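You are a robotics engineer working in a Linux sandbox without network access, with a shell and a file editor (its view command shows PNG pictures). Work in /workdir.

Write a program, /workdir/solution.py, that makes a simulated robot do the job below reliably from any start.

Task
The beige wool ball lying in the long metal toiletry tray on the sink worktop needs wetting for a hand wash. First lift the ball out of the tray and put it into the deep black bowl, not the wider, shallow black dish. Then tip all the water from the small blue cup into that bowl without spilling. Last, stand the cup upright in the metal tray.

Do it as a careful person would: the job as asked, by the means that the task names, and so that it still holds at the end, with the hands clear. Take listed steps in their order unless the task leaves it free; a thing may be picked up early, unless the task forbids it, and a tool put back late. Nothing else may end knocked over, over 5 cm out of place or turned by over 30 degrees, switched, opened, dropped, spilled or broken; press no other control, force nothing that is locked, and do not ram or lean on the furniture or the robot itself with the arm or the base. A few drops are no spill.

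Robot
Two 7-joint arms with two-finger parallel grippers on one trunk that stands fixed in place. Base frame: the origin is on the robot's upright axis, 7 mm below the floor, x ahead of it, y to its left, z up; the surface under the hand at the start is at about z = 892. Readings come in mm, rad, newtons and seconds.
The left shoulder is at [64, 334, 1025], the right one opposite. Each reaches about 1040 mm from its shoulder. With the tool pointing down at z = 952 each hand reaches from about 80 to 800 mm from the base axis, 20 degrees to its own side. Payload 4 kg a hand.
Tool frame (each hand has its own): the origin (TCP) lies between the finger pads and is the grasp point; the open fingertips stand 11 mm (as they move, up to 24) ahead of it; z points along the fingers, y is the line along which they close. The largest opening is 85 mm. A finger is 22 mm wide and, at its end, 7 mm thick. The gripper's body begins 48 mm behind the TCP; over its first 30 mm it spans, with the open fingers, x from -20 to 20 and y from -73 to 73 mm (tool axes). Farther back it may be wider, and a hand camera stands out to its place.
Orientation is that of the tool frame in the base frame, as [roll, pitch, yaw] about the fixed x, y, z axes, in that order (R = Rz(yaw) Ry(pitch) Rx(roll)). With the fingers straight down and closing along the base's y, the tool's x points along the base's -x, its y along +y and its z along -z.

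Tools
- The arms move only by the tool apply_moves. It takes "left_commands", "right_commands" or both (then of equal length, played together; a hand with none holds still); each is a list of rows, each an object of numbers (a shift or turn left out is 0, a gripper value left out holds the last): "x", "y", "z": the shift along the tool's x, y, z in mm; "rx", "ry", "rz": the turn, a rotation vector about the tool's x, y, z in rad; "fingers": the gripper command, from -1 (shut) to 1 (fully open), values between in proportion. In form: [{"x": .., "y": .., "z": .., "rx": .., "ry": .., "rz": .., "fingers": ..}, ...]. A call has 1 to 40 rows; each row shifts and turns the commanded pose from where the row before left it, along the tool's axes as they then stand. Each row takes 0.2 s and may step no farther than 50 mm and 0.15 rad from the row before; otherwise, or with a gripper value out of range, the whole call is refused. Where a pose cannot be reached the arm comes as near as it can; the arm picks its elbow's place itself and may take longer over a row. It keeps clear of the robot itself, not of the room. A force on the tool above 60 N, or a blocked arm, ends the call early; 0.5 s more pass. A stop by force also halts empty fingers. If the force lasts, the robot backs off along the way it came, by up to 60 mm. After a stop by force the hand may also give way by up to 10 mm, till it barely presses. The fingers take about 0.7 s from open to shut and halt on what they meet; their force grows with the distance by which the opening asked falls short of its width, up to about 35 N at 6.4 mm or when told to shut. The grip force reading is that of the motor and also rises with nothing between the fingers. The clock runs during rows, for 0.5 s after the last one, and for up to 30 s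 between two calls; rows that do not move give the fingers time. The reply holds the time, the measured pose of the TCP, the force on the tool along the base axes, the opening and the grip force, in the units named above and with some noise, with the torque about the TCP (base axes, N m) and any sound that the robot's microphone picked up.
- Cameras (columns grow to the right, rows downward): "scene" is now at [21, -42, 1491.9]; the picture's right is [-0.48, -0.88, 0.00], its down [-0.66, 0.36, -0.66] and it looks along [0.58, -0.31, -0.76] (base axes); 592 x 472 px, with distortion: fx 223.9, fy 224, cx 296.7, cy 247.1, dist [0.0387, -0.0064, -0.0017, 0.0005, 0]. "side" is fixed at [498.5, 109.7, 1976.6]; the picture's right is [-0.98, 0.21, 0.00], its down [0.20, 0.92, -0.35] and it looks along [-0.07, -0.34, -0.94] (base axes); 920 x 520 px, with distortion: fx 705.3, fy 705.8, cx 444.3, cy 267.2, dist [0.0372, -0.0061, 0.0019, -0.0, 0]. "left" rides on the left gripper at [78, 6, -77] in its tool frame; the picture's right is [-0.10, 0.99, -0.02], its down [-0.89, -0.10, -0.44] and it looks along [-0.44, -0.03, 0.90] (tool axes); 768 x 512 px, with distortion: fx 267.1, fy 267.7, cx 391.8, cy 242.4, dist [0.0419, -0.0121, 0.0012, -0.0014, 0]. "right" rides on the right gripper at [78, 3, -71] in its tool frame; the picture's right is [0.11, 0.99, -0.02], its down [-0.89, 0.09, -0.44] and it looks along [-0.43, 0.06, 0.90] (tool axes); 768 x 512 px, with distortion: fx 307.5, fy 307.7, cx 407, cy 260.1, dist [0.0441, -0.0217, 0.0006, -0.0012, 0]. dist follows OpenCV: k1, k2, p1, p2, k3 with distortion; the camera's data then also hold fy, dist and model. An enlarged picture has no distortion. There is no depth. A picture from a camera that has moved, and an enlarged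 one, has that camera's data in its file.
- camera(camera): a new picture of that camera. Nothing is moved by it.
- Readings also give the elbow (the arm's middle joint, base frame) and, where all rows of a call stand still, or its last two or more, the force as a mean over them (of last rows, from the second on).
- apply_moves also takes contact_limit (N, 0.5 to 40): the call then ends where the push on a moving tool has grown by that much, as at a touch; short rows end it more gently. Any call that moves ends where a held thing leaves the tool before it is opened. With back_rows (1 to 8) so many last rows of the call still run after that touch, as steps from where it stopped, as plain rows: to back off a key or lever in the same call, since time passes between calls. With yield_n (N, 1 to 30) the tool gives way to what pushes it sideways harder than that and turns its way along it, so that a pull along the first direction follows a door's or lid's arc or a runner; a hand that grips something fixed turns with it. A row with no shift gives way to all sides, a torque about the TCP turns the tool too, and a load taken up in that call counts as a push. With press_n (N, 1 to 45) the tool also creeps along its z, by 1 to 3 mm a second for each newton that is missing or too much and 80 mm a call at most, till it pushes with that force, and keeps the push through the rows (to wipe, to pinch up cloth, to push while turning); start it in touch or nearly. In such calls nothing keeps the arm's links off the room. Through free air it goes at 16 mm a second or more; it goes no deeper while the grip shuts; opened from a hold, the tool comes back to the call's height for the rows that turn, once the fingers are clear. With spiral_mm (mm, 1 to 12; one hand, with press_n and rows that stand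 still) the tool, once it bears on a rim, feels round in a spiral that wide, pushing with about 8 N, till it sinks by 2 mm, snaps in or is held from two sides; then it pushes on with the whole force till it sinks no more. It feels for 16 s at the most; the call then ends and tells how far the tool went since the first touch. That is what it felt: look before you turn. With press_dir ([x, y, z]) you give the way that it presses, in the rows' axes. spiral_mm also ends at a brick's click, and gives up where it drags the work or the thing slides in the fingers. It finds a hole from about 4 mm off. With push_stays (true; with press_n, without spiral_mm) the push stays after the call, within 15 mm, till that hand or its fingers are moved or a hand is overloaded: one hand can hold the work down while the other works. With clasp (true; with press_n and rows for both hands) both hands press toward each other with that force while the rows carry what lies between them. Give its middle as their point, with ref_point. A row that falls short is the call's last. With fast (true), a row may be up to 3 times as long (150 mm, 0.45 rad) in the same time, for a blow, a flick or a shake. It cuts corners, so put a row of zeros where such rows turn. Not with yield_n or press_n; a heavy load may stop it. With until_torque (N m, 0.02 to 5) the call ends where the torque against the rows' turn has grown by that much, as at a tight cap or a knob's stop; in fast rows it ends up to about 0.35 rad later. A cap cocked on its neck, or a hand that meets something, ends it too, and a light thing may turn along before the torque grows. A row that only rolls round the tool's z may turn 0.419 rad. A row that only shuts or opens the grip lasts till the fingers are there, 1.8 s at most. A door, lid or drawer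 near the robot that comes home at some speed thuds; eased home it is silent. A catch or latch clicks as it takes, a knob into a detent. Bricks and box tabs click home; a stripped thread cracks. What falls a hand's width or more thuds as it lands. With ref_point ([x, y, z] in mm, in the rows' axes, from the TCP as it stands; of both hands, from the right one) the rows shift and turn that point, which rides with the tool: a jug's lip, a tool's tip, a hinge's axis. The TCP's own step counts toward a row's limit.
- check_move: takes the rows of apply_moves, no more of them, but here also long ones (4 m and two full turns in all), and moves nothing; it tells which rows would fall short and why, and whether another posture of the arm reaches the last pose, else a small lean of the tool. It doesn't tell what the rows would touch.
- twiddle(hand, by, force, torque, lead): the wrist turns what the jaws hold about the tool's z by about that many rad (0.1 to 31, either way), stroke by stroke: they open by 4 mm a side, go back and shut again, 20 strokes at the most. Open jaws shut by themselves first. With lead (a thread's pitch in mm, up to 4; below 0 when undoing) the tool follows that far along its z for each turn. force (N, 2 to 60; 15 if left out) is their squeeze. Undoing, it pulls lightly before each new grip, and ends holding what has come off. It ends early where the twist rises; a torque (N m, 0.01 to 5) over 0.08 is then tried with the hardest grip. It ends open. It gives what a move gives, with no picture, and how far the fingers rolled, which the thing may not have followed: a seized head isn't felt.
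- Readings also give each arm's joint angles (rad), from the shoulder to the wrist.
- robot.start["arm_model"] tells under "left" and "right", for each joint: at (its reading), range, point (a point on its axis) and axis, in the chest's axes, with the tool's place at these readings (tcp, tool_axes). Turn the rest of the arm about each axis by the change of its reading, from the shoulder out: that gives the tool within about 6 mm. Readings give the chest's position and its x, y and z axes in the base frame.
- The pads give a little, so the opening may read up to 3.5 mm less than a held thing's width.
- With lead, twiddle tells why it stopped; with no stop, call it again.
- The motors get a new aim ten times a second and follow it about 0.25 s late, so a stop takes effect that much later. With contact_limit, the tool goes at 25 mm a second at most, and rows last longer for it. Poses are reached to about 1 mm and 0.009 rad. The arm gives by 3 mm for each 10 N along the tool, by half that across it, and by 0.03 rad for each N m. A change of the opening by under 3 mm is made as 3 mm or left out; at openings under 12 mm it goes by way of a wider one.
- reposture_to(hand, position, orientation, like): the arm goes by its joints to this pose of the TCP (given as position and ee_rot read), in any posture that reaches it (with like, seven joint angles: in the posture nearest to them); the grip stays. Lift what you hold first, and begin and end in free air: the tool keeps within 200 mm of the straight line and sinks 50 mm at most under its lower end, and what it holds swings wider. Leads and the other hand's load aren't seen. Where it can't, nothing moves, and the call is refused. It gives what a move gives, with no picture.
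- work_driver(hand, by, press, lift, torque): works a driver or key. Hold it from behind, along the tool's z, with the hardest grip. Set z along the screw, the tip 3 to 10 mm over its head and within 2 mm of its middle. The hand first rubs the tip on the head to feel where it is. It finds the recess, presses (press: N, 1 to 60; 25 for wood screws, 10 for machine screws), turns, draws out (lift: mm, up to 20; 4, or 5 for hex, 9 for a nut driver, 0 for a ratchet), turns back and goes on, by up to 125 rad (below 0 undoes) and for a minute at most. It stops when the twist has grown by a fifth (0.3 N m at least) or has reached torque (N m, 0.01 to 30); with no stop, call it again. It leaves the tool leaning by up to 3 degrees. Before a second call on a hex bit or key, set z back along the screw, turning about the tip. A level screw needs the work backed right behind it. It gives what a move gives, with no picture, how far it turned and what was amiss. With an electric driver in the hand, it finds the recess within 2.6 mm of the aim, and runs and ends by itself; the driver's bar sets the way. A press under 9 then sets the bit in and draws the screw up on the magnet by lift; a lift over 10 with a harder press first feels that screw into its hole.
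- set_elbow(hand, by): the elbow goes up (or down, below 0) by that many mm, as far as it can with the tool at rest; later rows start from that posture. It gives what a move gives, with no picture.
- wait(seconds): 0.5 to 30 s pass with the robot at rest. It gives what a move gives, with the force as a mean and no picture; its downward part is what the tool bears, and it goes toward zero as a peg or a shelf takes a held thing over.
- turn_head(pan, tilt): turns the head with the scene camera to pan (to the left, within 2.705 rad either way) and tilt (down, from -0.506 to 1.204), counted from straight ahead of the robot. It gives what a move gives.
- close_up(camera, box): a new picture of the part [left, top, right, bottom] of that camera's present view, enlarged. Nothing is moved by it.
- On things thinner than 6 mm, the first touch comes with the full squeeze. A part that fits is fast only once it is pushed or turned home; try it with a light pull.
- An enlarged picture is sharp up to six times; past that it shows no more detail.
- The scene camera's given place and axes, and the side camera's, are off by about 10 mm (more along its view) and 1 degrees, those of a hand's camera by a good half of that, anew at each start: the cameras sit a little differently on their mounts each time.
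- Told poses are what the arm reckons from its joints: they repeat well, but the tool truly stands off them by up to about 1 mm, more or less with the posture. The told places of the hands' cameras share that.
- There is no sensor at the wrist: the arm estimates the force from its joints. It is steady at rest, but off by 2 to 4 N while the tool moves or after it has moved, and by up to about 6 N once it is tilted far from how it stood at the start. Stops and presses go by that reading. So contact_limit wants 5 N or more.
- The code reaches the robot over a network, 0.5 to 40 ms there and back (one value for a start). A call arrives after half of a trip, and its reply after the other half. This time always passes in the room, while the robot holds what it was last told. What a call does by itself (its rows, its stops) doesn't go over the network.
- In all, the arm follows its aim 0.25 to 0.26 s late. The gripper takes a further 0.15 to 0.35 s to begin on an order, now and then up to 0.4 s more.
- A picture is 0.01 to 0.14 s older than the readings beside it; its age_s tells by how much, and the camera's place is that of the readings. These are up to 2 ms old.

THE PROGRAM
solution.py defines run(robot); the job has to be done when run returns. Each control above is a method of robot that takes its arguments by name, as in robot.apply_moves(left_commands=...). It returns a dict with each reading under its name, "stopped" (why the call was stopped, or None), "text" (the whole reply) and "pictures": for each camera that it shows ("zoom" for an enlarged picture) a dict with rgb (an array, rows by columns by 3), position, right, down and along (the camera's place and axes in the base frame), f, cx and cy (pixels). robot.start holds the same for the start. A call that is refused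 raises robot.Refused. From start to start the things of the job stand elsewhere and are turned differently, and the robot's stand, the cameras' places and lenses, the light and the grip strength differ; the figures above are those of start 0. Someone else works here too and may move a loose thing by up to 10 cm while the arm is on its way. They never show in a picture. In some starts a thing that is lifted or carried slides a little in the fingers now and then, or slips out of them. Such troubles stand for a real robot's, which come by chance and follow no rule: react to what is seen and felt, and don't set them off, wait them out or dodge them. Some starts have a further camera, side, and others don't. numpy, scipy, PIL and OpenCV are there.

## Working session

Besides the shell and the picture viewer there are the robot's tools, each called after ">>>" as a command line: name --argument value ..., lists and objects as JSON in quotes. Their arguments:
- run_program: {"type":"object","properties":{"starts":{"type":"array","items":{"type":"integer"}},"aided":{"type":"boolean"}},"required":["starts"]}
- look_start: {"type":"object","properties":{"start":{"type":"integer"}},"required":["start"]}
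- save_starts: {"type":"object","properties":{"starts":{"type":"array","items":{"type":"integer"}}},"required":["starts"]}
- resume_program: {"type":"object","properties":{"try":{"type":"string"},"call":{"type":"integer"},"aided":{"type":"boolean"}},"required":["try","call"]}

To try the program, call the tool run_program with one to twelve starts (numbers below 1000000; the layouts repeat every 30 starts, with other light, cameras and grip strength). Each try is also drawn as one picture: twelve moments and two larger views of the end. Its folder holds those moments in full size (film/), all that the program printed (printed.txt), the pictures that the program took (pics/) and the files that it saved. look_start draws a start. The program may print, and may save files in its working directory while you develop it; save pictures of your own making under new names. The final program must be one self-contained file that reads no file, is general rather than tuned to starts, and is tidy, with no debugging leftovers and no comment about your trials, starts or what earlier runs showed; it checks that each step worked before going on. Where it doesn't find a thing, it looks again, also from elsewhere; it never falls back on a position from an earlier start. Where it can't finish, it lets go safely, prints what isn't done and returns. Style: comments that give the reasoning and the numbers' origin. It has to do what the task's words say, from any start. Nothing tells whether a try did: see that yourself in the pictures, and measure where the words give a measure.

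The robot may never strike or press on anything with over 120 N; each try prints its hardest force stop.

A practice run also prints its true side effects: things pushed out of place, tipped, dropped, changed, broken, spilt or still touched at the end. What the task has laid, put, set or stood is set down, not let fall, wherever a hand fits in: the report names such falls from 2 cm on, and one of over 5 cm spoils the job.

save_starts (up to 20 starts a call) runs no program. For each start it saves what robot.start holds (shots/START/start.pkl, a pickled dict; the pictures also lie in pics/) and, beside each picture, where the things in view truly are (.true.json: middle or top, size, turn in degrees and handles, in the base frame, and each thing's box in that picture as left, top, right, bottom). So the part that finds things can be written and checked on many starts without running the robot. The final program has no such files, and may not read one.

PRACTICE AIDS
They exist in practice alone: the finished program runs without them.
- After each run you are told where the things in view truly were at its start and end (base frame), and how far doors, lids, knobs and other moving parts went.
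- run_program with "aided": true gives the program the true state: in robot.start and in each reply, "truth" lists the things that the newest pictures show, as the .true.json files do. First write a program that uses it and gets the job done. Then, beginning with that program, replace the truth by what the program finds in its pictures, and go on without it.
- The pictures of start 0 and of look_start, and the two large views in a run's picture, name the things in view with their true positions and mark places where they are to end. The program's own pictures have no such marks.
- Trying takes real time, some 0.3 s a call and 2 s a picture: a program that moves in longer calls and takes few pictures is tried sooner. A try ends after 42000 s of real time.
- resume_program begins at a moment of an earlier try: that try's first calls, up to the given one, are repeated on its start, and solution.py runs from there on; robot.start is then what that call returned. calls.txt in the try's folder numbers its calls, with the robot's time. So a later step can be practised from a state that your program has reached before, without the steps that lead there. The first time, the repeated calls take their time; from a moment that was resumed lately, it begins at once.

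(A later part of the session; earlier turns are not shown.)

```bash
cd /workdir/dev; cat src/a_motion.py
```

```text
"""Wets the wool ball: ball into the deep bowl, the cup's water after it, the cup into the tray.

The right hand does the job and its camera does all the seeing. Things are found by fitting their
outlines to pictures from several sides, and are looked for again just before the hand gets to
them. Lengths are in mm in the base frame; headings and tilts are in degrees.
"""
import itertools
from collections import namedtuple
from contextlib import suppress

import cv2
import numpy as np
from scipy.ndimage import map_coordinates, maximum_filter
from scipy.spatial.transform import Rotation

UP = np.array([0.0, 0.0, 1.0])
OPEN = 85.0  # the largest opening of the fingers
FLOOR = 3.5  # the floors of tray and bowl lie so far above the worktop
STEP = 10.0  # between the places at which a thing is sought
MOVED = 120  # the reach of that search, since someone may move a thing by 10 cm
STANDING = (STEP, STEP, 0, 0, 5)  # the slack in x, y, z, size and heading of a known thing
BONUS = 0.15  # to the score of a thing where it is expected, since it may be partly hidden there
NEAR_REACHES = (32, 16, 8, 4, 3)  # pixels in which the held cup's edge is sought; 3 are 1 mm
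LOOSE = 10.0  # so much wider than a thing the fingers open to let it go
CUP_TILT = 55  # flat enough to pour by rolling the wrist, steep enough to keep it off the worktop
CUP_SQUEEZE = 9.0  # the fingers reach their full force at 6.4 mm
GENTLE = 15  # mm a row (75 mm/s) with a full cup, so that the water doesn't slop

Pose = namedtuple("Pose", "p R")  # place of the TCP; the tool's axes as columns


class Trouble(Exception):
    """A step did not work; the message says what was seen or felt."""


# ---------------------------------------------------------------- geometry

def norm(v):
    return np.linalg.norm(v, axis=-1)


def unit(v):
    v = np.asarray(v, float)
    return v / np.maximum(norm(v), 1e-9)[..., None]


def turn(rotation_vector):
    return Rotation.from_rotvec(rotation_vector).as_matrix()


def turn_of(matrix):
    return Rotation.from_matrix(matrix).as_rotvec()


def level(heading):
    """The level unit vector so many degrees to the left of straight ahead."""
    angle = np.radians(heading)
    return np.stack([np.cos(angle), np.sin(angle), np.zeros_like(angle)], -1)


def heading_of(v):
    return np.degrees(np.arctan2(v[1], v[0]))


def at_height(p, z):
    return np.array([p[0], p[1], z])


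def aim(heading, tilt):
    """Tool axes with the fingers swung from straight down by `tilt` degrees toward `heading`.

    They close along a level line, and the hand's camera is on the upper side.
    """
    s, c = np.sin(np.radians(tilt)), np.cos(np.radians(tilt))
    x, z = c * level(heading) + s * UP, s * level(heading) - c * UP
    return np.column_stack([x, np.cross(z, x), z])


def shifted(pose, back=0.0, up=0.0):
    """The pose drawn back along its fingers and raised."""
    return Pose(pose.p - back * pose.R[:, 2] + up * UP, pose.R)


def between(a, b, share):
    return Pose(a.p + share * (b.p - a.p), a.R @ turn(share * turn_of(a.R.T @ b.R)))


def span(a, b):
    """The size of a move in mm; a turn counts with a row's limits, 50 mm to 0.15 rad."""
    return max(norm(b.p - a.p), norm(turn_of(a.R.T @ b.R)) * 50 / 0.15)


def off_line(points, corners):
    """Distance of points from the line that runs straight from corner to corner."""
    distances = []
    for start, way in zip(corners, np.diff(corners, axis=0)):
        share = np.clip((points - start) @ way / (way @ way), 0, 1)
        distances.append(norm(points - start - share[..., None] * way))
    return np.min(distances, 0)


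# ---------------------------------------------------------------- the arm

# The open hand as spheres (x, y, z, radius) in the tool frame, from the gripper's data and from
# its outline as the other hand's camera shows it. On both sides: the fingertip's corners, pad,
# knuckle, links, palm, the block under the base and the housing on the wrist. On the axis: base
# and wrist. Last, the hand's camera.
HAND = np.array(
    [(x, side * y, z, r) for side in (-1, 1) for x, y, z, r in (
        (-6, 46, 9, 7), (6, 46, 9, 7), (0, 46, -12, 12), (0, 59, -40, 14), (0, 59, -62, 13),
        (0, 57, -85, 13), (0, 30, -62, 20), (-45, 8, -96, 14), (-45, 8, -112, 14),
        (60, 28, -157, 21))]
    + [(0, 0, z, 40) for z in range(-125, -320, -38)] + [(82, 0, -96, 26)], float)


def hand_spheres(opening):
    """The hand's spheres with the fingers (all that is ahead of the palm) at this opening."""
    spheres = HAND.copy()
    spheres[:, 1] -= np.sign(HAND[:, 1]) * (HAND[:, 2] > -48) * (OPEN - opening) / 2
    return spheres


class Arm:
    """One arm: its kinematics, a chooser of safe paths, and checked moves."""

    def __init__(self, robot, hand, reply):
        self.robot, self.hand, self.reply = robot, hand, reply
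        model = robot.start["arm_model"][hand]
        chest, axes = np.array(robot.start["chest position"]), np.array(robot.start["chest axes"])
        self.q0 = np.array(model["at"])
        self.low, self.high = np.array(model["range"]).T
        self.points = chest + np.array(model["point"]) @ axes
        self.axes = unit(np.array(model["axis"]) @ axes)
        self.tool = Pose(chest + np.array(model["tcp"]) @ axes,
                         (np.array(model["tool_axes"]) @ axes).T)

    def reading(self, name):
        return np.array(self.reply[f"{self.hand}_{name}"], float)

    @property
    def pose(self):
        return Pose(self.reading("position"),
                    Rotation.from_euler("xyz", self.reading("ee_rot")).as_matrix())

    @property
    def grips(self):
        return self.reading("finger_force") > 1  # empty fingers read 0.1 N, the soft ball 4

    def forward(self, q):
        """Tool poses, joint places and joint axes for rows of joint angles."""
        R, shift = np.tile(np.eye(3), (len(q), 1, 1)), np.zeros((len(q), 3))
        places, axes = [], []
        for point, axis, angle in zip(self.points, self.axes, (q - self.q0).T):
            places.append(R @ point + shift)
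            axes.append(R @ axis)
            R = R @ turn(angle[:, None] * axis)
            shift = places[-1] - R @ point
        tool = Pose(R @ self.tool.p + shift, R @ self.tool.R)
        return tool, np.stack(places, 1), np.stack(axes, 1)

    def inverse(self, q, goal, rounds):
        """Joint angles for the goal with the least change from q, which is how the arm moves."""
        lever = 300.0  # mm from wrist to TCP: makes shifts and turns comparable
        for _ in range(rounds):
            tool, places, axes = self.forward(q)
            miss = np.hstack([(goal.p - tool.p) / lever, turn_of(goal.R @ tool.R.swapaxes(1, 2))])
            J = np.concatenate([np.cross(axes, tool.p[:, None] - places) / lever, axes], 2)
            step = J @ np.linalg.solve(J.swapaxes(1, 2) @ J + 1e-4 * np.eye(6), miss[..., None])
            step = step[..., 0] / np.maximum(1, np.abs(step).max(1) / 0.3)
            q = np.clip(q + step, self.low, self.high)
        return q

    def rooms(self, q, obstacles, opening):
        """The gap between each obstacle and the arm with its hand, for rows of joint angles."""
        tool, places, _ = self.forward(q)
        hand, along = hand_spheres(opening), np.linspace(0, 1, 7)[:, None]
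        spheres = np.hstack(
            [tool.p[:, None] + hand[:, :3] @ tool.R.swapaxes(1, 2)]
            + [places[:, [j]] * (1 - along) + places[:, [j + 2]] * along for j in (1, 3)])
        radii = np.r_[hand[:, 3], [50] * 2 * len(along)]  # the links are under 100 mm thick
        return np.array([(distance(spheres) - radii).min(1) for distance, _ in obstacles])

    def rate(self, paths, obstacles, opening):
        """Cost of each path (equally many poses, from where the hand is); inf if it won't do.

        The arm is led along them in thought. Nearness to an obstacle or to a joint's end costs,
        and so does travel of the joints, which shoots up where the wrist is nearly straight.
        An obstacle is a pair: its distance from given points, and the room wanted round it.
        """
        q = np.tile(self.reading("joint angles"), (len(paths), 1))
        paths = [[self.pose] + list(path) for path in paths]
        room = self.rooms(q, obstacles, opening)
        least = np.minimum(0, room - 3)  # an arm that is too near already must be able to leave
        play, miss, travel = np.full(len(q), np.inf), np.zeros(len(q)), np.zeros(len(q))
        for k in range(1, len(paths[0])):
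            a, b = (Pose(*map(np.array, zip(*(path[i] for path in paths)))) for i in (k - 1, k))
            swing = turn_of(a.R.swapaxes(1, 2) @ b.R)
            steps = int(max(span(path[k - 1], path[k]) for path in paths) / 25) + 1
            for share in np.arange(1, steps + 1) / steps:
                goal = Pose(a.p + share * (b.p - a.p), a.R @ turn(share * swing))
                before, q = q, self.inverse(q, goal, 2)
                room = np.minimum(room, self.rooms(q, obstacles, opening))
                play = np.minimum(play, np.minimum(q - self.low, self.high - q).min(1))
                miss = np.maximum(miss, norm(self.forward(q)[0].p - goal.p))
                travel += norm(q - before)
        wanted = np.array([[wanted] for _, wanted in obstacles])
        cost = (16 * (np.maximum(0, 1 - room / wanted) ** 2).sum(0)
                + 8 * np.maximum(0, 1 - play / 0.25) ** 2 + 0.2 * travel)
        self.debug = room, play, miss, travel  #DEV
        return np.where((miss < 3) & (room > least).all(0), cost, np.inf)

    def choose(self, options, obstacles, opening=OPEN):
        """The best path of options (extra cost, path)."""
        extra, paths = zip(*options)
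        cost = self.rate(paths, obstacles, opening) + extra
        if not np.isfinite(cost.min()):
            raise Trouble("there is no clear way for the arm")
        i = int(np.argmin(cost)); z = paths[i][min(4, len(paths[i]) - 1)].R[:, 2]  #DEV
        dev(f"  plan: #{i} of {np.isfinite(cost).sum()}/{len(cost)} cost {cost[i]:.1f} head {heading_of(z):.0f} tilt {np.degrees(np.arccos(-z[2])):.0f} room", self.debug[0][:, i].round(), "play %.2f miss %.1f travel %.1f" % tuple(d[i] for d in self.debug[1:]))  #DEV
        return paths[int(np.argmin(cost))]

    def rows(self, rows, **options):
        self.reply = self.robot.apply_moves(**{f"{self.hand}_commands": rows}, **options)
        return self.reply["stopped"]

    def follow(self, path, pace=40.0, touch=None):
        """Moves through the poses at up to `pace` mm a row, easing in and out.

        With `touch` (N) the move may end at a contact, and tells whether it did.
        """
        path = [self.pose] + list(path)
        marks = np.cumsum([0] + [span(a, b) + 1e-6 for a, b in zip(path, path[1:])])
        # The speed grows over the first three rows and fades over the last three.
        count = int(marks[-1] / pace) + 4
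        speeds = np.minimum(np.minimum(np.arange(count), np.arange(count)[::-1]) + 0.5, 3)
        stations = np.interp(np.cumsum(speeds) / speeds.sum() * marks[-1], marks, range(len(path)))
        rows, last = [], path[0]
        for station in stations:
            k = min(int(station), len(path) - 2)
            pose = between(path[k], path[k + 1], station - k)
            step = np.r_[last.R.T @ (pose.p - last.p), turn_of(last.R.T @ pose.R)]
            rows.append(dict(zip(("x", "y", "z", "rx", "ry", "rz"), step.tolist())))
            last = pose
        options = {"contact_limit": touch} if touch else {}
        for first in range(0, len(rows), 40):  # a call takes 40 rows at most
            stopped = self.rows(rows[first:first + 40], **options)
            if stopped and touch:
                return True
            if stopped:
                raise Trouble(f"a move was stopped: {stopped}")
        if span(self.pose, path[-1]) > 15:
            raise Trouble("the arm fell short of its aim")
        return False

    def fingers(self, opening):
        """Drives the fingers to an opening in mm; the still row lets them settle."""
        # Nearly open is made fully open, since a later change by under 3 mm might be left out.
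        command = 1.0 if opening > OPEN - 4 else float(2 * opening / OPEN - 1)
        self.rows([{"fingers": command}] * 2)

    def raise_elbow(self):
        """Moves of the hand let the elbow drift sideways; this puts it back on top."""
        self.reply = self.robot.set_elbow(hand=self.hand, by=300)

    def reposture(self, pose):
        """Goes to the pose by the joints, into the posture with elbow up and wrist bent down."""
        swing = np.radians(heading_of(pose.p - 300 * pose.R[:, 2] - self.points[1]))
        seed = np.array([[swing * np.sign(self.axes[0, 2]), 0.3, 0, 1.5, 0, 1.2, 0]])
        self.reply = self.robot.reposture_to(
            hand=self.hand, position=pose.p.tolist(),
            orientation=Rotation.from_matrix(pose.R).as_euler("xyz").tolist(),
            like=self.inverse(seed, pose, 40)[0].tolist())
        if self.reply["stopped"]:
            raise Trouble(f"a move was stopped: {self.reply['stopped']}")
```

```bash
cd /workdir/dev; cat src/e_job.py
```

```text
# ---------------------------------------------------------------- the ways
# A way is a list of poses with a cost of its own. It begins at a stop from which the camera sees
# the thing that it leads to. Arm.choose takes the one that best keeps off the obstacles.

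def head_distance(points):
    return norm(points - (0, -20, 1500)) - 70  # round the scene camera


def obstacles(scene, *things):
    """What the arm must keep off, these small things included, and the room wanted round each."""
    tray = scene.tray

    def toiletries(points):
        """The tray's right half, and the hair dryer's stand up to 190 mm in front of it."""
        return norm(np.maximum(0, (points - tray.foot) @ tray.axes - (-10, 190)))

    def wall(points):
        return (points - tray.foot) @ tray.axes[:, 1] + tray.WIDTH * tray.size / 2 + 15

    def trunk(points):
        return off_line(points, [(-60, 0, 700), (-60, 0, 1450)]) - 40

    def cord(points):
        """It may hang right over the bowl. It gives to a brush, but must not get round a part."""
        return off_line(points, scene.cord) + 18  # a little less than the radius of such a part

    return ([(scene.bowl.distance, 8), (toiletries, 25), (wall, 15), (cord, 48), (trunk, 60),
             (head_distance, 40)]
            + [(lambda points, it=thing: norm(points - it.centre) - it.size, 25)
               for thing in things])


def route(start, stop):
    """To a stop: up first, then across on the side of the sink, where nothing stands."""
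    middle, (_, y, z) = between(start, stop, 0.5), np.maximum(start.p, stop.p)
    return [Pose(at_height(start.p, z), start.R), Pose(np.array([middle.p[0], y, z]), middle.R)]


def ways_to_ball(scene):
    """From the front, since the wall and the hair dryer leave no room straight above the tray."""
    for heading, tilt in itertools.product(range(-90, 21, 10), range(30, 66, 5)):
        grasp = Pose(scene.ball.centre + 2 * UP, aim(heading, tilt))
        yield ((tilt - 40) / 30) ** 2, [shifted(grasp, 70, 70), shifted(grasp, 50, 15), grasp]


def ways_into_bowl(scene):
    """Steeply, to fit in, and to the edge of the flat floor, which leaves room for the cup."""
    bowl, radius = scene.bowl, scene.ball.size
    for heading, tilt, side, roll in itertools.product(
            range(-120, -14, 15), (22, 30, 36), (-60, -30, 0, 30), (0, 20, 40)):
        # A roll takes the camera toward the wall, where the cord hangs higher.
        ahead, rolled = level(heading), turn(-np.radians(roll) * UP)
        R = aim(heading, tilt) @ rolled
        # The fingers advance as they shut, so the ball's middle lies 7 mm ahead of the TCP.
        spot = bowl.foot + 0.33 * bowl.size * level(heading + side)
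        down = Pose(spot + (FLOOR + radius + 2) * UP - 7 * R[:, 2], R)
        # The hand comes in flatter than it ends, so that it ducks under the cord.
        stop = Pose(bowl.mouth + (radius + 30) * UP - bowl.size * ahead, aim(heading, 35))
        entry = Pose(bowl.mouth + 20 * (UP - level(heading - roll)), aim(heading, 42) @ rolled)
        # The cup is tipped toward the wall, so the ball is least in its way at the front right.
        cost = ((heading + side + 135) / 70) ** 2 + roll / 100
        yield cost, [stop, entry, shifted(down, 20, 5), down]


def ways_to_cup(scene):
    """Across the cup just under its rim, with the fingertips 9 mm above the worktop."""
    for heading in range(-110, 1, 10):
        grasp = Pose(scene.cup.foot + 24 * UP - 4 * level(heading), aim(heading, CUP_TILT))
        yield 0, [shifted(grasp, 40, 110), shifted(grasp, 25, 30), grasp]


def ways_to_pour(scene, hold):
    """Over the rim, down into the bowl and round; `hold` is the cup's foot in the tool frame."""
    bowl = scene.bowl
    for heading in range(-105, -14, 15):
        # From 60 mm before the rim the camera sees the bowl past the cup, which is 30 mm above it.
        ahead = level(heading)
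        stop = Pose(bowl.mouth + 55 * UP - (bowl.size + 60) * ahead, aim(heading, CUP_TILT))
        for cost, poses in tippings(scene, hold, heading):
            over = at_height(poses[0].p, max(stop.p[2], poses[0].p[2] + 5)) - 25 * ahead
            yield cost, [stop, Pose(over, stop.R)] + poses


def tippings(scene, hold, heading):
    """For the better spots in the bowl: a cost, and poses that tip the cup there by 120 degrees.

    The cup turns about its own middle, while the hand keeps its heading, so that the wrist does
    most of the work by rolling. At each angle the cup is as low as bowl and ball allow, since
    water splashes the more the farther it falls.
    """
    cup, bowl, ball = scene.cup, scene.bowl, scene.ball
    upright, toward = aim(heading, CUP_TILT), level(heading + 25)
    turns = turn(np.cross(UP, toward) * np.radians(np.arange(0, 121, 5))[:, None]) @ upright
    turns = turn(UP * np.radians(heading - heading_of(turns[:, :, 2].T))[:, None]) @ turns
    # Hand and cup as spheres with 6 mm to spare, in tool axes from the cup's middle.
    middle = hold + cup.height / 2 * UP @ upright
    lip = (cup.size * toward + cup.height / 2 * UP) @ upright
    hand = hand_spheres(2 * cup.size)
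    rings = [(cup.size - 1) * circle(18) + side * (cup.height / 2 - 2) * UP for side in (-1, 1)]
    body = np.vstack([hand[:, :3] - middle, np.vstack(rings) @ upright])
    radii = np.r_[hand[:, 3], [2] * 36] + 6

    spots = np.vstack([at_height(bowl.foot, 0) + share * bowl.size * circle(12)
                       for share in (0.1, 0.2, 0.3, 0.4)])
    spheres = spots[:, None, None] + body @ turns.swapaxes(1, 2)  # by spot, angle and sphere
    out = norm((spheres - bowl.foot)[..., :2])
    inside_and_out = bowl.size * np.vstack([bowl.PROFILE, (1.6, 0.1)]).T
    ground = scene.top + np.interp(np.clip(bowl.size, out - radii, out + radii), *inside_and_out)
    overlap = (radii + ball.size) ** 2 - norm((spheres - ball.centre)[..., :2]) ** 2
    on_ball = np.where(overlap > 0, ball.centre[2] + np.sqrt(np.abs(overlap)), 0)
    heights = (np.maximum(ground + radii, on_ball) - spheres[..., 2]).max(-1)
    middles = spots[:, None] + heights[..., None] * UP

    # The water runs out between 15 and 60 degrees. It should leave the lip low down, well inside
    # the rim and beside the ball, from which it would bounce.
    lips = middles + turns @ lip
    drop = lips[:, 4:12, 2].mean(1) - bowl.mouth[2]
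    inside = (bowl.size - norm((lips[:, 3:] - bowl.foot)[..., :2])).min(1)
    beside = (norm((lips[:, 3:13] - ball.centre)[..., :2]) - ball.size).min(1)
    costs = drop / 10 + (np.maximum(0, 35 - inside) ** 2 + np.maximum(0, 15 - beside) ** 2) / 100
    for spot in np.argsort(costs)[:12]:
        INFO[tuple(middles[spot, 0] - turns[0] @ middle)] = np.round([drop[spot], inside[spot], beside[spot]])  #DEV
        yield costs[spot], [Pose(p - R @ middle, R) for p, R in zip(middles[spot], turns)]


def ways_into_tray(scene, hold):
    """To the middle of the free half, where the fingers fit between its end and the toiletries."""
    tray = scene.tray
    spot = tray.foot + tray.size / 4 * tray.axes[:, 0] + FLOOR * UP
    for heading in range(-40, 21, 5):
        R = aim(heading, CUP_TILT)
        down = Pose(spot - R @ hold, R)
        # From 240 mm before the spot the camera sees the tray past the cup.
        stop = Pose(at_height(spot, scene.bowl.mouth[2] + 60) - 240 * level(heading), R)
        yield 0, [stop, shifted(down, 80, 70), shifted(down, up=35), down]


# ---------------------------------------------------------------- the job

# Places for the hand from which its camera overlooks the worktop, 200 mm or more above it and on
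# the sink's side of the cord: x, y, z, heading and tilt.
LOOKOUTS = [Pose(np.array(place, float), aim(heading, tilt)) for *place, heading, tilt in (
    (330, -140, 1230, -30, 38),  # down at the worktop
    (340, -130, 1220, -50, 12), (410, -130, 1210, -63, 33),  # at its front, past the fingers
    (440, -150, 1220, -46, 72), (555, -35, 1190, -54, 72),  # across at the cord
    (525, 15, 1190, -45, 47),  # with the bright sink behind both fingers
    (600, -80, 1200, -10, 48))]  # toward the wall


class Job:
    """The steps, all done by the right hand. Each checks its result and can be begun again."""

    def __init__(self, robot):
        self.robot, self.arm, self.scene = robot, Arm(robot, "right", robot.start), Scene()
        self.troubles = Trouble, robot.Refused
        self.attempt = 0  # at the present step
        # The thing in the hand, the pose at which it was taken, and its foot in the tool frame.
        self.load = self.home = self.hold = None
        self.looks_of_cup = []  # its bareness at each look while it was held

    def insist(self, step):
        """Tries a step till it has worked, six times at most; tells whether it did."""
        for self.attempt in range(6):
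            try:
                step()
                return True
            except self.troubles as trouble:
                print(f"Trouble: {trouble}")
                self.let_go()
        return False

    # ------------------------------------------------------------ the steps

    def get_ready(self):
        """The left hand makes room. The right one starts by the cord: it draws back, then aside."""
        def shift(arm, place, roll, pace):
            ways = [(abs(angle) / 2, [Pose(np.array(place, float), arm.pose.R @ turn(angle * UP))])
                    for angle in np.linspace(-roll, roll, 5)]  # rolls keep the wrist off its end
            arm.follow(arm.choose(ways, [(head_distance, 40)]), pace)

        x, y, z = self.arm.pose.p
        shift(Arm(self.robot, "left", self.arm.reply), (330, 400, 1220), 1.2, 40)
        if x > 420:
            # So far ahead the cord passes beside the hand, and a knuckle would hook it. Rising
            # sheds it from a finger; a step of the knuckle's width frees the wrist's right side.
            shift(self.arm, (x, y, 1210), 0.5, 20)
            y += 35
            shift(self.arm, (x, y, 1210), 0.5, 20)
        shift(self.arm, (min(x, 320), y, max(z, 1210)), 0.5, 20)
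        shift(self.arm, (350, -130, 1220), 1.2, 40)
        self.arm.reposture(LOOKOUTS[0])

    def survey(self):
        self.scene.take_in(self.look_round())

    def move_ball(self):
        arm, scene, ball, bowl = self.arm, self.scene, self.scene.ball, self.scene.bowl
        self.find_again(ball, bowl)
        if bowl.holds(ball):
            return
        # Squeezed to half its width (some 20 N) the wool is firm; in a light grip it can bounce.
        self.pick_up(ball, lambda: ways_to_ball(scene), squeeze=ball.size)
        arm.follow([shifted(self.home, 70, 70)], 25)
        stop, entry, above, down = self.approach(bowl, lambda: ways_into_bowl(scene))
        arm.follow([stop, entry], 20)
        self.mind_bowl()
        arm.follow([above], 20)
        arm.follow([down], 10, touch=7)
        if arm.pose.p[2] > down.p[2] + 15:
            raise Trouble("the ball didn't get down to the bowl's floor")
        self.release([above, entry, stop])
        view = self.look()
        scene.track(bowl, [view])
        scene.track(ball, [view])
        if not bowl.holds(ball):
            raise Trouble("the ball isn't in the bowl")

    def pour(self):
        arm, scene, cup, bowl = self.arm, self.scene, self.scene.cup, self.scene.bowl
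        self.find_again(cup, bowl)
        self.pick_up(cup, lambda: ways_to_cup(scene), CUP_SQUEEZE)
        self.need_firm_hold()
        stop, over, *poses = self.approach(bowl, lambda: ways_to_pour(scene, self.hold), GENTLE, 0)
        dev("   drop inside beside", INFO[tuple(poses[0].p)])  #DEV
        self.need_firm_hold()
        arm.follow([stop, over], GENTLE)
        self.mind_bowl()
        arm.follow(poses[:1], GENTLE)
        try:
            arm.follow(poses[1:], 45)  # in one brisk turn, so that nothing dribbles down the cup
            arm.rows([{}] * 3)  # for the last drops
        finally:  # the hand fits out of the bowl only the way it came, also after a stop
            reached = np.argmin([span(arm.pose, pose) for pose in poses])
            arm.follow([shifted(pose, up=15) for pose in poses[reached::-1]] + [over, stop], 48)
        self.check_hold()
        if self.looks_of_cup[-1] < min(self.looks_of_cup) + 0.35:
            raise Trouble("there is still water in the cup")

    def stand_cup(self):
        arm, scene, cup, tray = self.arm, self.scene, self.scene.cup, self.scene.tray
        if not self.load:
            self.find_again(cup, tray)
            if tray.holds(cup):
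                return
            self.pick_up(cup, lambda: ways_to_cup(scene), CUP_SQUEEZE)
        arm.raise_elbow()
        _, near, above, down = self.approach(tray, lambda: ways_into_tray(scene, self.hold))
        arm.follow([near, above])
        if not arm.follow([shifted(down, up=-15)], 5, touch=6):
            raise Trouble("the cup didn't meet the tray's floor")
        self.check_hold()
        if cup.foot[2] > scene.top + FLOOR + 10:  # on the rim it would be 14 mm above the floor
            raise Trouble("the cup stopped above the tray's floor")
        self.release([shifted(arm.pose, 25, 30), near, *route(near, LOOKOUTS[-1]), LOOKOUTS[-1]], 40)
        scene.track(cup, [self.look()])  # its outline fits only if it stands upright
        if not tray.holds(cup):
            raise Trouble("the cup doesn't stand inside the tray")

    # ------------------------------------------------------------ looking

    def look(self, past_hand=True):
        picture = self.robot.camera(camera="right")["pictures"]["right"]
        blind = []
        if past_hand:
            blind = [sphere + (0, 0, 0, 5) for sphere in hand_spheres(self.arm.reading("width"))
                     if sphere[2] > -90]  # the rest is behind the camera
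            blind += [(0, 0, 3, self.load.size + 8)] if self.load else []
        return View(picture, self.arm.pose, self.scene.mount, blind)

    def look_round(self):
        """Views from all lookouts; the next attempts take them from a little elsewhere."""
        views, shift = [], self.attempt % 3 * np.array([0, -12, 8])
        self.arm.raise_elbow()
        for place, R in LOOKOUTS:
            self.arm.follow([Pose(place + shift, R)])
            views.append(self.look())
        return views

    def find_again(self, thing, goal):
        """After a trouble: looks for the thing from here, or next for both from the lookouts."""
        if self.attempt == 1:
            self.scene.track(thing, [self.look()])
        elif self.attempt > 1:
            views = self.look_round()
            self.scene.track(goal, views)
            self.scene.track(thing, views, reach=500)

    def approach(self, thing, ways, pace=40, loose=LOOSE):
        """Goes to the best way's stop and looks for the thing, anew if it has been moved.

        Gives the way on from there, fitted to what it saw, with room to open by `loose` mm.
        """
        arm, scene = self.arm, self.scene
        opening = 2 * self.load.size + loose if self.load else OPEN
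        shunned = obstacles(scene, *([scene.cup] if thing is scene.ball else []))
        for _ in range(3):
            paths = [(cost, route(arm.pose, way[0]) + way) for cost, way in ways()]
            arm.follow(arm.choose(paths, shunned, opening)[:3], pace)
            if self.load:
                self.check_hold()
            scene.track(thing, [self.look()])
            onward = [(cost, way) for cost, way in ways() if span(arm.pose, way[0]) < 20]
            if onward:
                return arm.choose(onward, shunned, opening)
        raise Trouble(f"the {thing.NAME} doesn't stay in its place")

    def mind_bowl(self):
        """A last look before the hand dips in; its load hides much of the rim, but not a move."""
        bowl = self.scene.bowl
        if norm(self.scene.seek(bowl, [self.look()]).foot - bowl.foot) > 15:
            raise Trouble("the bowl has moved")

    # ------------------------------------------------------------ holding

    def pick_up(self, thing, ways, squeeze):
        """Grips the thing `squeeze` mm narrower than it is, and lifts it off its ground."""
        arm, scene = self.arm, self.scene
        arm.raise_elbow()
        arm.fingers(OPEN)
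        _, near, grasp = self.approach(thing, ways)
        arm.follow([near])
        before = thing.foot
        scene.track(thing, [self.look()])
        scene.adjust()
        shift = thing.foot - before
        if norm(shift) > 15:
            raise Trouble(f"the {thing.NAME} has moved")
        if arm.follow([Pose(pose.p + shift, pose.R) for pose in (near, grasp)], 10, touch=10):
            raise Trouble(f"the hand touched something on its way to the {thing.NAME}")
        arm.fingers(2 * thing.size - squeeze)
        scene.displace(thing, thing.foot)
        self.load, self.home = thing, arm.pose
        self.note_hold()
        if thing is scene.cup:  # how large it looks while it still stands is the gauge for a slide
            thing.numbers = Cup.fitted([self.look(past_hand=False)], thing.numbers, (5, 5, 0, 2),
                                       reaches=NEAR_REACHES).checked().numbers
            self.note_hold()
        arm.follow([shifted(self.home, up=25)], 10)
        self.check_hold()

    def note_hold(self):
        self.hold = (self.load.foot - self.arm.pose.p) @ self.arm.pose.R

    def check_hold(self):
        """Feels that the load is there, and sees how the cup sits and what is in it."""
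        pose, cup = self.arm.pose, self.scene.cup
        if not self.arm.grips:
            raise Trouble(f"the {self.load.NAME} isn't in the hand")
        if self.load is cup:
            view, expected = self.look(past_hand=False), pose.p + pose.R @ self.hold
            cup.numbers = Cup.fitted([view], np.r_[expected, cup.size], (5, 5, 10, 0),
                                     reaches=NEAR_REACHES).checked(BONUS).numbers
            dev("  in hand", (cup.foot - expected).round(1), "bare %.2f" % cup.bareness(view))  #DEV
            # Less is within the error. Taken for higher than it is, the cup would scrape the bowl.
            if norm(cup.foot - expected - 2 * UP) > 5:
                self.note_hold()
            self.looks_of_cup.append(cup.bareness(view))
            cup.numbers[:3] = pose.p + pose.R @ self.hold

    def need_firm_hold(self):
        """The pads overlap the cup's wall by 19 mm; a full cup wants more than half of that."""
        if (self.home.p + self.home.R @ self.hold)[2] < self.scene.top - 8:
            raise Trouble("the cup has slid down in the fingers")

    def release(self, way_out, pace=20):
        """Opens only a little, so that the fingers touch nothing beside the load."""
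        if self.load:
            self.scene.displace(self.load, self.arm.pose.p + self.arm.pose.R @ self.hold)
            self.arm.fingers(2 * self.load.size + LOOSE)
            self.load = None
        self.arm.follow(way_out, pace)

    def let_go(self):
        """After a trouble: sets what is still held down where it was taken, and backs off."""
        arm = self.arm
        if self.scene.cord is None:  # the hand has not come down yet
            return
        clear = self.scene.bowl.mouth[2] + 65  # at this height a load passes over the bowl
        if self.load and arm.grips:
            with suppress(*self.troubles):
                if norm((arm.pose.p - self.home.p)[:2]) > 10:
                    over = Pose(at_height(self.home.p, clear), self.home.R)
                    arm.follow(route(arm.pose, over) + [over, shifted(self.home, up=30)], GENTLE)
            with suppress(*self.troubles):
                arm.follow([Pose(at_height(arm.pose.p, self.home.p[2] - 2), arm.pose.R)], 4, 6)
        with suppress(*self.troubles):
            self.release([shifted(arm.pose, 25, 30),
                          shifted(arm.pose, 40, max(30, clear - 20 - arm.pose.p[2]))])


def run(robot):
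    job = Job(robot)
    steps = [(job.get_ready, "bring the hand over the worktop"),
             (job.survey, "find the things"),
             (job.move_ball, "put the ball into the bowl"),
             (job.pour, "tip the water into the bowl"),
             (job.stand_cup, "stand the cup in the tray")]
    while steps and job.insist(steps[0][0]):
        steps.pop(0)
    print("Not done: " + ", ".join(name for _, name in steps) if steps else "The job is done.")
```

```bash
cd /workdir/dev; cat src/d_scene.py src/b_sight.py
```

```text
def fingertips():
    """The outlines of the open pads in the tool frame, where the camera sees past them.

    From the gripper's data: 22 mm wide, 11 ahead of the TCP; the upper corner is chamfered.
    """
    corners = np.array([(-11, 0, -20), (-11, 0, 11), (8.3, 0, 11), (8.3, 6, 11)]) + (0, OPEN / 2, 0)
    line = np.vstack([np.linspace(a, b, count, endpoint=False)
                      for a, b, count in zip(corners, corners[1:], (24, 16, 12))])
    return np.array([line * (1, -1, 1), line[::-1]])


class Scene:
    """What the right hand's camera has shown of the worktop and the things on it."""

    def __init__(self):
        self.mount = np.zeros(6)  # the camera's shift and turn on its bracket; all views share it
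        self.fingers = self.top = self.cup = self.bowl = self.ball = self.tray = self.cord = None
        self.earlier = []  # things as seen before they were moved: they still tell of the worktop

    def take_in(self, views):
        """Finds everything in views past the open hand from several sides."""
        self.find_fingers(views)
        # Only the cup is blue, so it is sought in all of the right arm's reach and at all heights
        # of a worktop. It tells the others' level and, roughly, their sizes.
        places = np.arange(150, 1050, STEP), np.arange(-550, 100, STEP)
        cups = grid(*places, np.arange(810, 1050, 15), 35)
        self.cup = Cup.find(views, cups, (STEP, STEP, 20, 3)).checked()
        self.top, size = self.cup.numbers[2:]
        bowls = grid(*places, self.top, size * np.array([2.5, 2.66, 2.8]))
        self.bowl = Bowl.find(views, bowls, (STEP, STEP, 3, 6)).checked()
        balls = grid(*places, self.top + FLOOR, size)
        self.ball = Ball.find(views, balls, (STEP, STEP, 5, 2)).checked()
        self.adjust()
        # The ball lies in the tray's free half, and the last view is the one that faces it.
        (x, y, _), length = self.ball.foot, 8.17 * self.cup.size
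        trays = grid(around(x, 50), around(y - length / 4, 60), self.top, length, range(65, 116, 5))
        self.tray = Tray.find(views[-1:], trays, STANDING).checked()
        self.cord = self.find_cord(views)

    def find_fingers(self, views):
        """The fingers show how far the camera is off its told place: by up to some 20 mm."""
        view = views[0]
        dark = -np.max([view.whole for view in views], 0)  # only they are dark in every view
        tips = view.tool.p + fingertips() @ view.tool.R.T
        self.mount[:] = 0
        shifts = grid(np.arange(-12, 13, 1.5), np.arange(-12, 13, 1.5), np.arange(-27, 28, 3))
        pixels = view.project(tips - (shifts @ view.told.R.T)[:, None, None])
        contrast = np.minimum(np.nan_to_num(fall(dark, pixels, 3)), 0.8).mean(2)
        best = contrast.sum(1).argmax()
        dev("fingers", contrast[best], shifts[best])  #DEV
        if contrast[best].min() < 0.35:  # half of what a finger has against the worktop
            raise Trouble("the fingers don't stand out in the pictures")
        self.mount[:3] = shifts[best]
        self.fingers = lambda: [(dark, pixels, 0.5) for pixels in view.project(tips)]

    def find_cord(self, views):
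        """Points of the hair dryer's cord, which rises from the worktop's front right corner.

        It is the sagging line that is thin and dark in all views, sought coarsely and then ever
        more finely round the best ones. Its numbers are its x and y at 200 mm above the worktop,
        their change over the next 200 mm, and its bend.
        """
        def points(lines, heights):
            powers = (heights[:, None] / 200 - 1) ** np.arange(3)
            places = powers @ lines.reshape(-1, 3, 2) @ np.eye(2, 3)
            return places + (self.top + heights[:, None]) * UP

        thin = [np.minimum(cv2.morphologyEx(view.whole, cv2.MORPH_BLACKHAT, np.ones((13, 13))), 0.5)
                * np.isfinite(view.maps["dark"]) for view in views]
        lines = grid(range(300, 640, 12), range(-520, -200, 12), range(140, 200, 12),
                     range(-80, 10, 12), -18, 0)
        for blur, step in ((7, 4), (3, 2), (3, 2), (1, 1), (1, 0)):  # in pixels and in mm
            along = points(lines, np.linspace(30, 400, 24))
            scores = sum(np.nansum(read(maximum_filter(image, blur), view.project(along)), 1)
                         for image, view in zip(thin, views))
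            best = lines[np.argsort(-scores)[:50]]
            lines = (best[:, None] + step * grid(*[(-1, 0, 1)] * 5, 0)).reshape(-1, 6)
        dev("cord", best[0], scores.max())  #DEV
        return points(best, np.linspace(0, 500, 6))[0]

    def adjust(self):
        """Fits the camera's mount, the worktop's height and the round things to all views."""
        things = self.earlier + [self.cup, self.bowl, self.ball]

        def outlines(numbers):
            self.mount[:], self.top = numbers[:6], numbers[6]
            traces = self.fingers()
            for thing, (x, y, size) in zip(things, numbers[7:].reshape(-1, 3)):
                thing.numbers = np.array([x, y, self.top + thing.RAISED, size])
                traces += [thing.trace(thing.numbers, view) for view in thing.views]
            return traces

        start = np.hstack([self.mount, self.top] + [thing.numbers[[0, 1, 3]] for thing in things])
        slack = [4, 4, 4, 0.008, 0.008, 0.008, 10] + [5, 5, 2] * len(things)
        outlines(fit(outlines, start, slack, (5, 3, 2, 2)))

    def displace(self, thing, foot):
        """Notes that a thing is no longer where its views show it."""
        if thing.views and thing is not self.tray:
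            self.earlier.append(type(thing)(thing.numbers, thing.views))
        thing.numbers, thing.views = np.r_[foot, thing.numbers[3:]], []

    def seek(self, thing, views, reach=MOVED):
        """The best fit of a standing thing: at its last place, unless another is far better."""
        (x, y, _, *shape), z = thing.numbers, self.top + thing.RAISED
        stayed = thing.fitted(views, np.array([x, y, z, *shape]), STANDING)
        moved = thing.find(views, grid(around(x, reach), around(y, reach), z, *shape), STANDING)
        dev(f"  track {thing.NAME} stayed {stayed.score:.2f}", (stayed.numbers - thing.numbers).round(1), f"moved {moved.score:.2f}", (moved.numbers - thing.numbers).round(1), "false %.2f" % max([0] + list(thing.last[0][norm(thing.last[1][:, :2] - stayed.numbers[:2]) > 15])))  #DEV
        return moved.checked() if moved.score > stayed.score + BONUS else stayed

    def track(self, thing, views, reach=MOVED):
        """Finds a standing thing anew, and fits it to all views that show it where it now is."""
        found = self.seek(thing, views, reach).checked(BONUS)
        if norm(found.foot - thing.foot) > 6:  # more than two sightings of it differ
            self.displace(thing, found.foot)
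        thing.views += views
        thing.numbers = thing.fitted(thing.views, found.numbers, STANDING).numbers


# ---------------------------------------------------------------- seeing

class View:
    """A picture of the hand's camera, as maps in which each thing stands out from its ground.

    The maps are made of logarithms, so their steps don't depend on exposure or colour cast.
    `blind` lists spheres in the tool frame that block the view: the fingers and their load.
    """

    def __init__(self, picture, tool, mount, blind=()):
        self.tool, self.mount = tool, mount
        self.told = Pose(np.array(picture["position"]),
                         np.column_stack([picture[axis] for axis in ("right", "down", "along")]))
        self.focal = np.array([picture["f"], picture.get("fy", picture["f"])])
        self.middle = np.array([picture["cx"], picture["cy"]])
        self.lens = np.array(picture.get("dist", np.zeros(5)))
        # Adding 12 grey levels keeps the grain of black things small.
        logs = np.log(cv2.GaussianBlur(picture["rgb"].astype(np.float32), (0, 0), 1.0) + 12)
        self.whole = logs.mean(2)
        for *centre, radius in blind:
            edge = self.project(horizon(tool.p + tool.R @ centre, radius, self.eye.p, 24))
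            cv2.fillConvexPoly(logs, np.int32(edge[np.isfinite(edge[:, 0])]), (np.nan,) * 3)
        light, warm = logs.mean(2), logs[..., 0] - logs[..., 2]
        # Most of what is bright is the cream of worktop and sink. The ball is up to 0.3 warmer
        # than that, the yellow toiletries far more, so warmth beyond 0.3 counts against beige.
        warm -= np.median(warm[light > np.nanmedian(light)])
        beige = light + np.minimum(warm, 0.9 - 2 * warm)
        self.maps = {"dark": -light, "blue": -warm, "beige": beige}

    @property
    def eye(self):
        """Where the camera truly is: the told place, shifted and turned by its mount's error."""
        return Pose(self.told.p + self.told.R @ self.mount[:3], self.told.R @ turn(self.mount[3:]))

    def project(self, points):
        """Pixels of points, by OpenCV's lens model; NaN for those beside or behind the camera."""
        eye = self.eye
        x, y, z = np.moveaxis((points - eye.p) @ eye.R, -1, 0)
        z = np.where(z > 0.45 * np.hypot(x, y), z, np.nan)
        x, y = x / z, y / z
        k1, k2, p1, p2, k3 = self.lens
        r = x * x + y * y
        stretch = 1 + r * (k1 + r * (k2 + r * k3)) + 2 * (p1 * y + p2 * x)
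        return np.stack([x * stretch + p2 * r, y * stretch + p1 * r], -1) * self.focal + self.middle


def circle(count):
    return level(np.arange(count) * 360 / count)


def horizon(centre, radius, eye, count):
    """The outline of spheres as seen from the eye, anticlockwise."""
    radius = np.asarray(radius)[..., None]
    toward, share = unit(eye - centre), np.minimum(radius / norm(eye - centre)[..., None], 1)
    across = unit(np.cross(toward, (1, 0, 0))) * radius * np.sqrt(1 - share ** 2)
    axes = np.stack([across, np.cross(toward, across)], -2)
    return (centre + radius * share * toward)[..., None, :] + circle(count)[:, :2] @ axes


def read(image, pixels):
    """The map's values at these pixels; NaN where it shows nothing."""
    places = np.nan_to_num([pixels[..., 1], pixels[..., 0]], nan=-9)
    return map_coordinates(image, places, order=1, cval=np.nan)


def outward(pixels):
    """The normals of an outline that runs anticlockwise in the picture."""
    return unit(np.gradient(pixels, axis=-2))[..., ::-1] * (-1, 1)


def fall(image, pixels, reach, shift=0):
    """By how much the map falls outward across outlines (moved out by `shift`) within a reach."""
    normals = outward(pixels)
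    return (read(image, pixels + (shift - reach) * normals)
            - read(image, pixels + (shift + reach) * normals))


def fit(outlines, start, slack, reaches=(8, 5, 3, 2)):
    """Changes numbers till the outlines that they give lie on edges of the pictures.

    outlines(numbers) lists (map, pixels, full contrast); slack is how far each number may be
    off. Each round seeks the steepest fall of the map across the outline, within a reach in
    pixels; faint edges and those that disagree with the rest count little.
    """
    def traced(change):
        return np.vstack([pixels for _, pixels, _ in outlines(start + slack * change)])

    change, units = np.zeros(len(start)), np.eye(len(start))
    for reach in reaches:
        ticks = np.linspace(-reach, reach, 21)
        gaps, trust, normals = [], [], []
        for image, pixels, full in outlines(start + slack * change):
            normals.append(outward(pixels))
            falls = fall(image, pixels, 1.5, ticks[:, None, None])
            gaps.append(ticks[falls.argmax(0)])
            trust.append(np.clip(2 * np.nan_to_num(falls.max(0)) / full, 0, 1) ** 2)
        gaps, trust, normals = map(np.concatenate, (gaps, trust, normals))
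        nudged = np.array([traced(change + 0.01 * one) for one in units])
        slopes = np.nan_to_num(((nudged - traced(change)) * normals).sum(2) / 0.01)
        step = np.zeros(len(start))
        for spread in np.linspace(1, 0.25, 8) * reach:
            weighed = slopes * trust / (1 + ((gaps - step @ slopes) / spread) ** 2)
            step = np.linalg.solve(weighed @ slopes.T + units, weighed @ gaps - change)
        change += step
    return start + slack * change


def grid(*axes):
    """All combinations of the axes' values, one in each row."""
    return np.stack(np.meshgrid(*axes, indexing="ij"), -1).reshape(-1, len(axes))


def around(middle, reach):
    return middle + np.arange(-reach, reach + 1, STEP)
```

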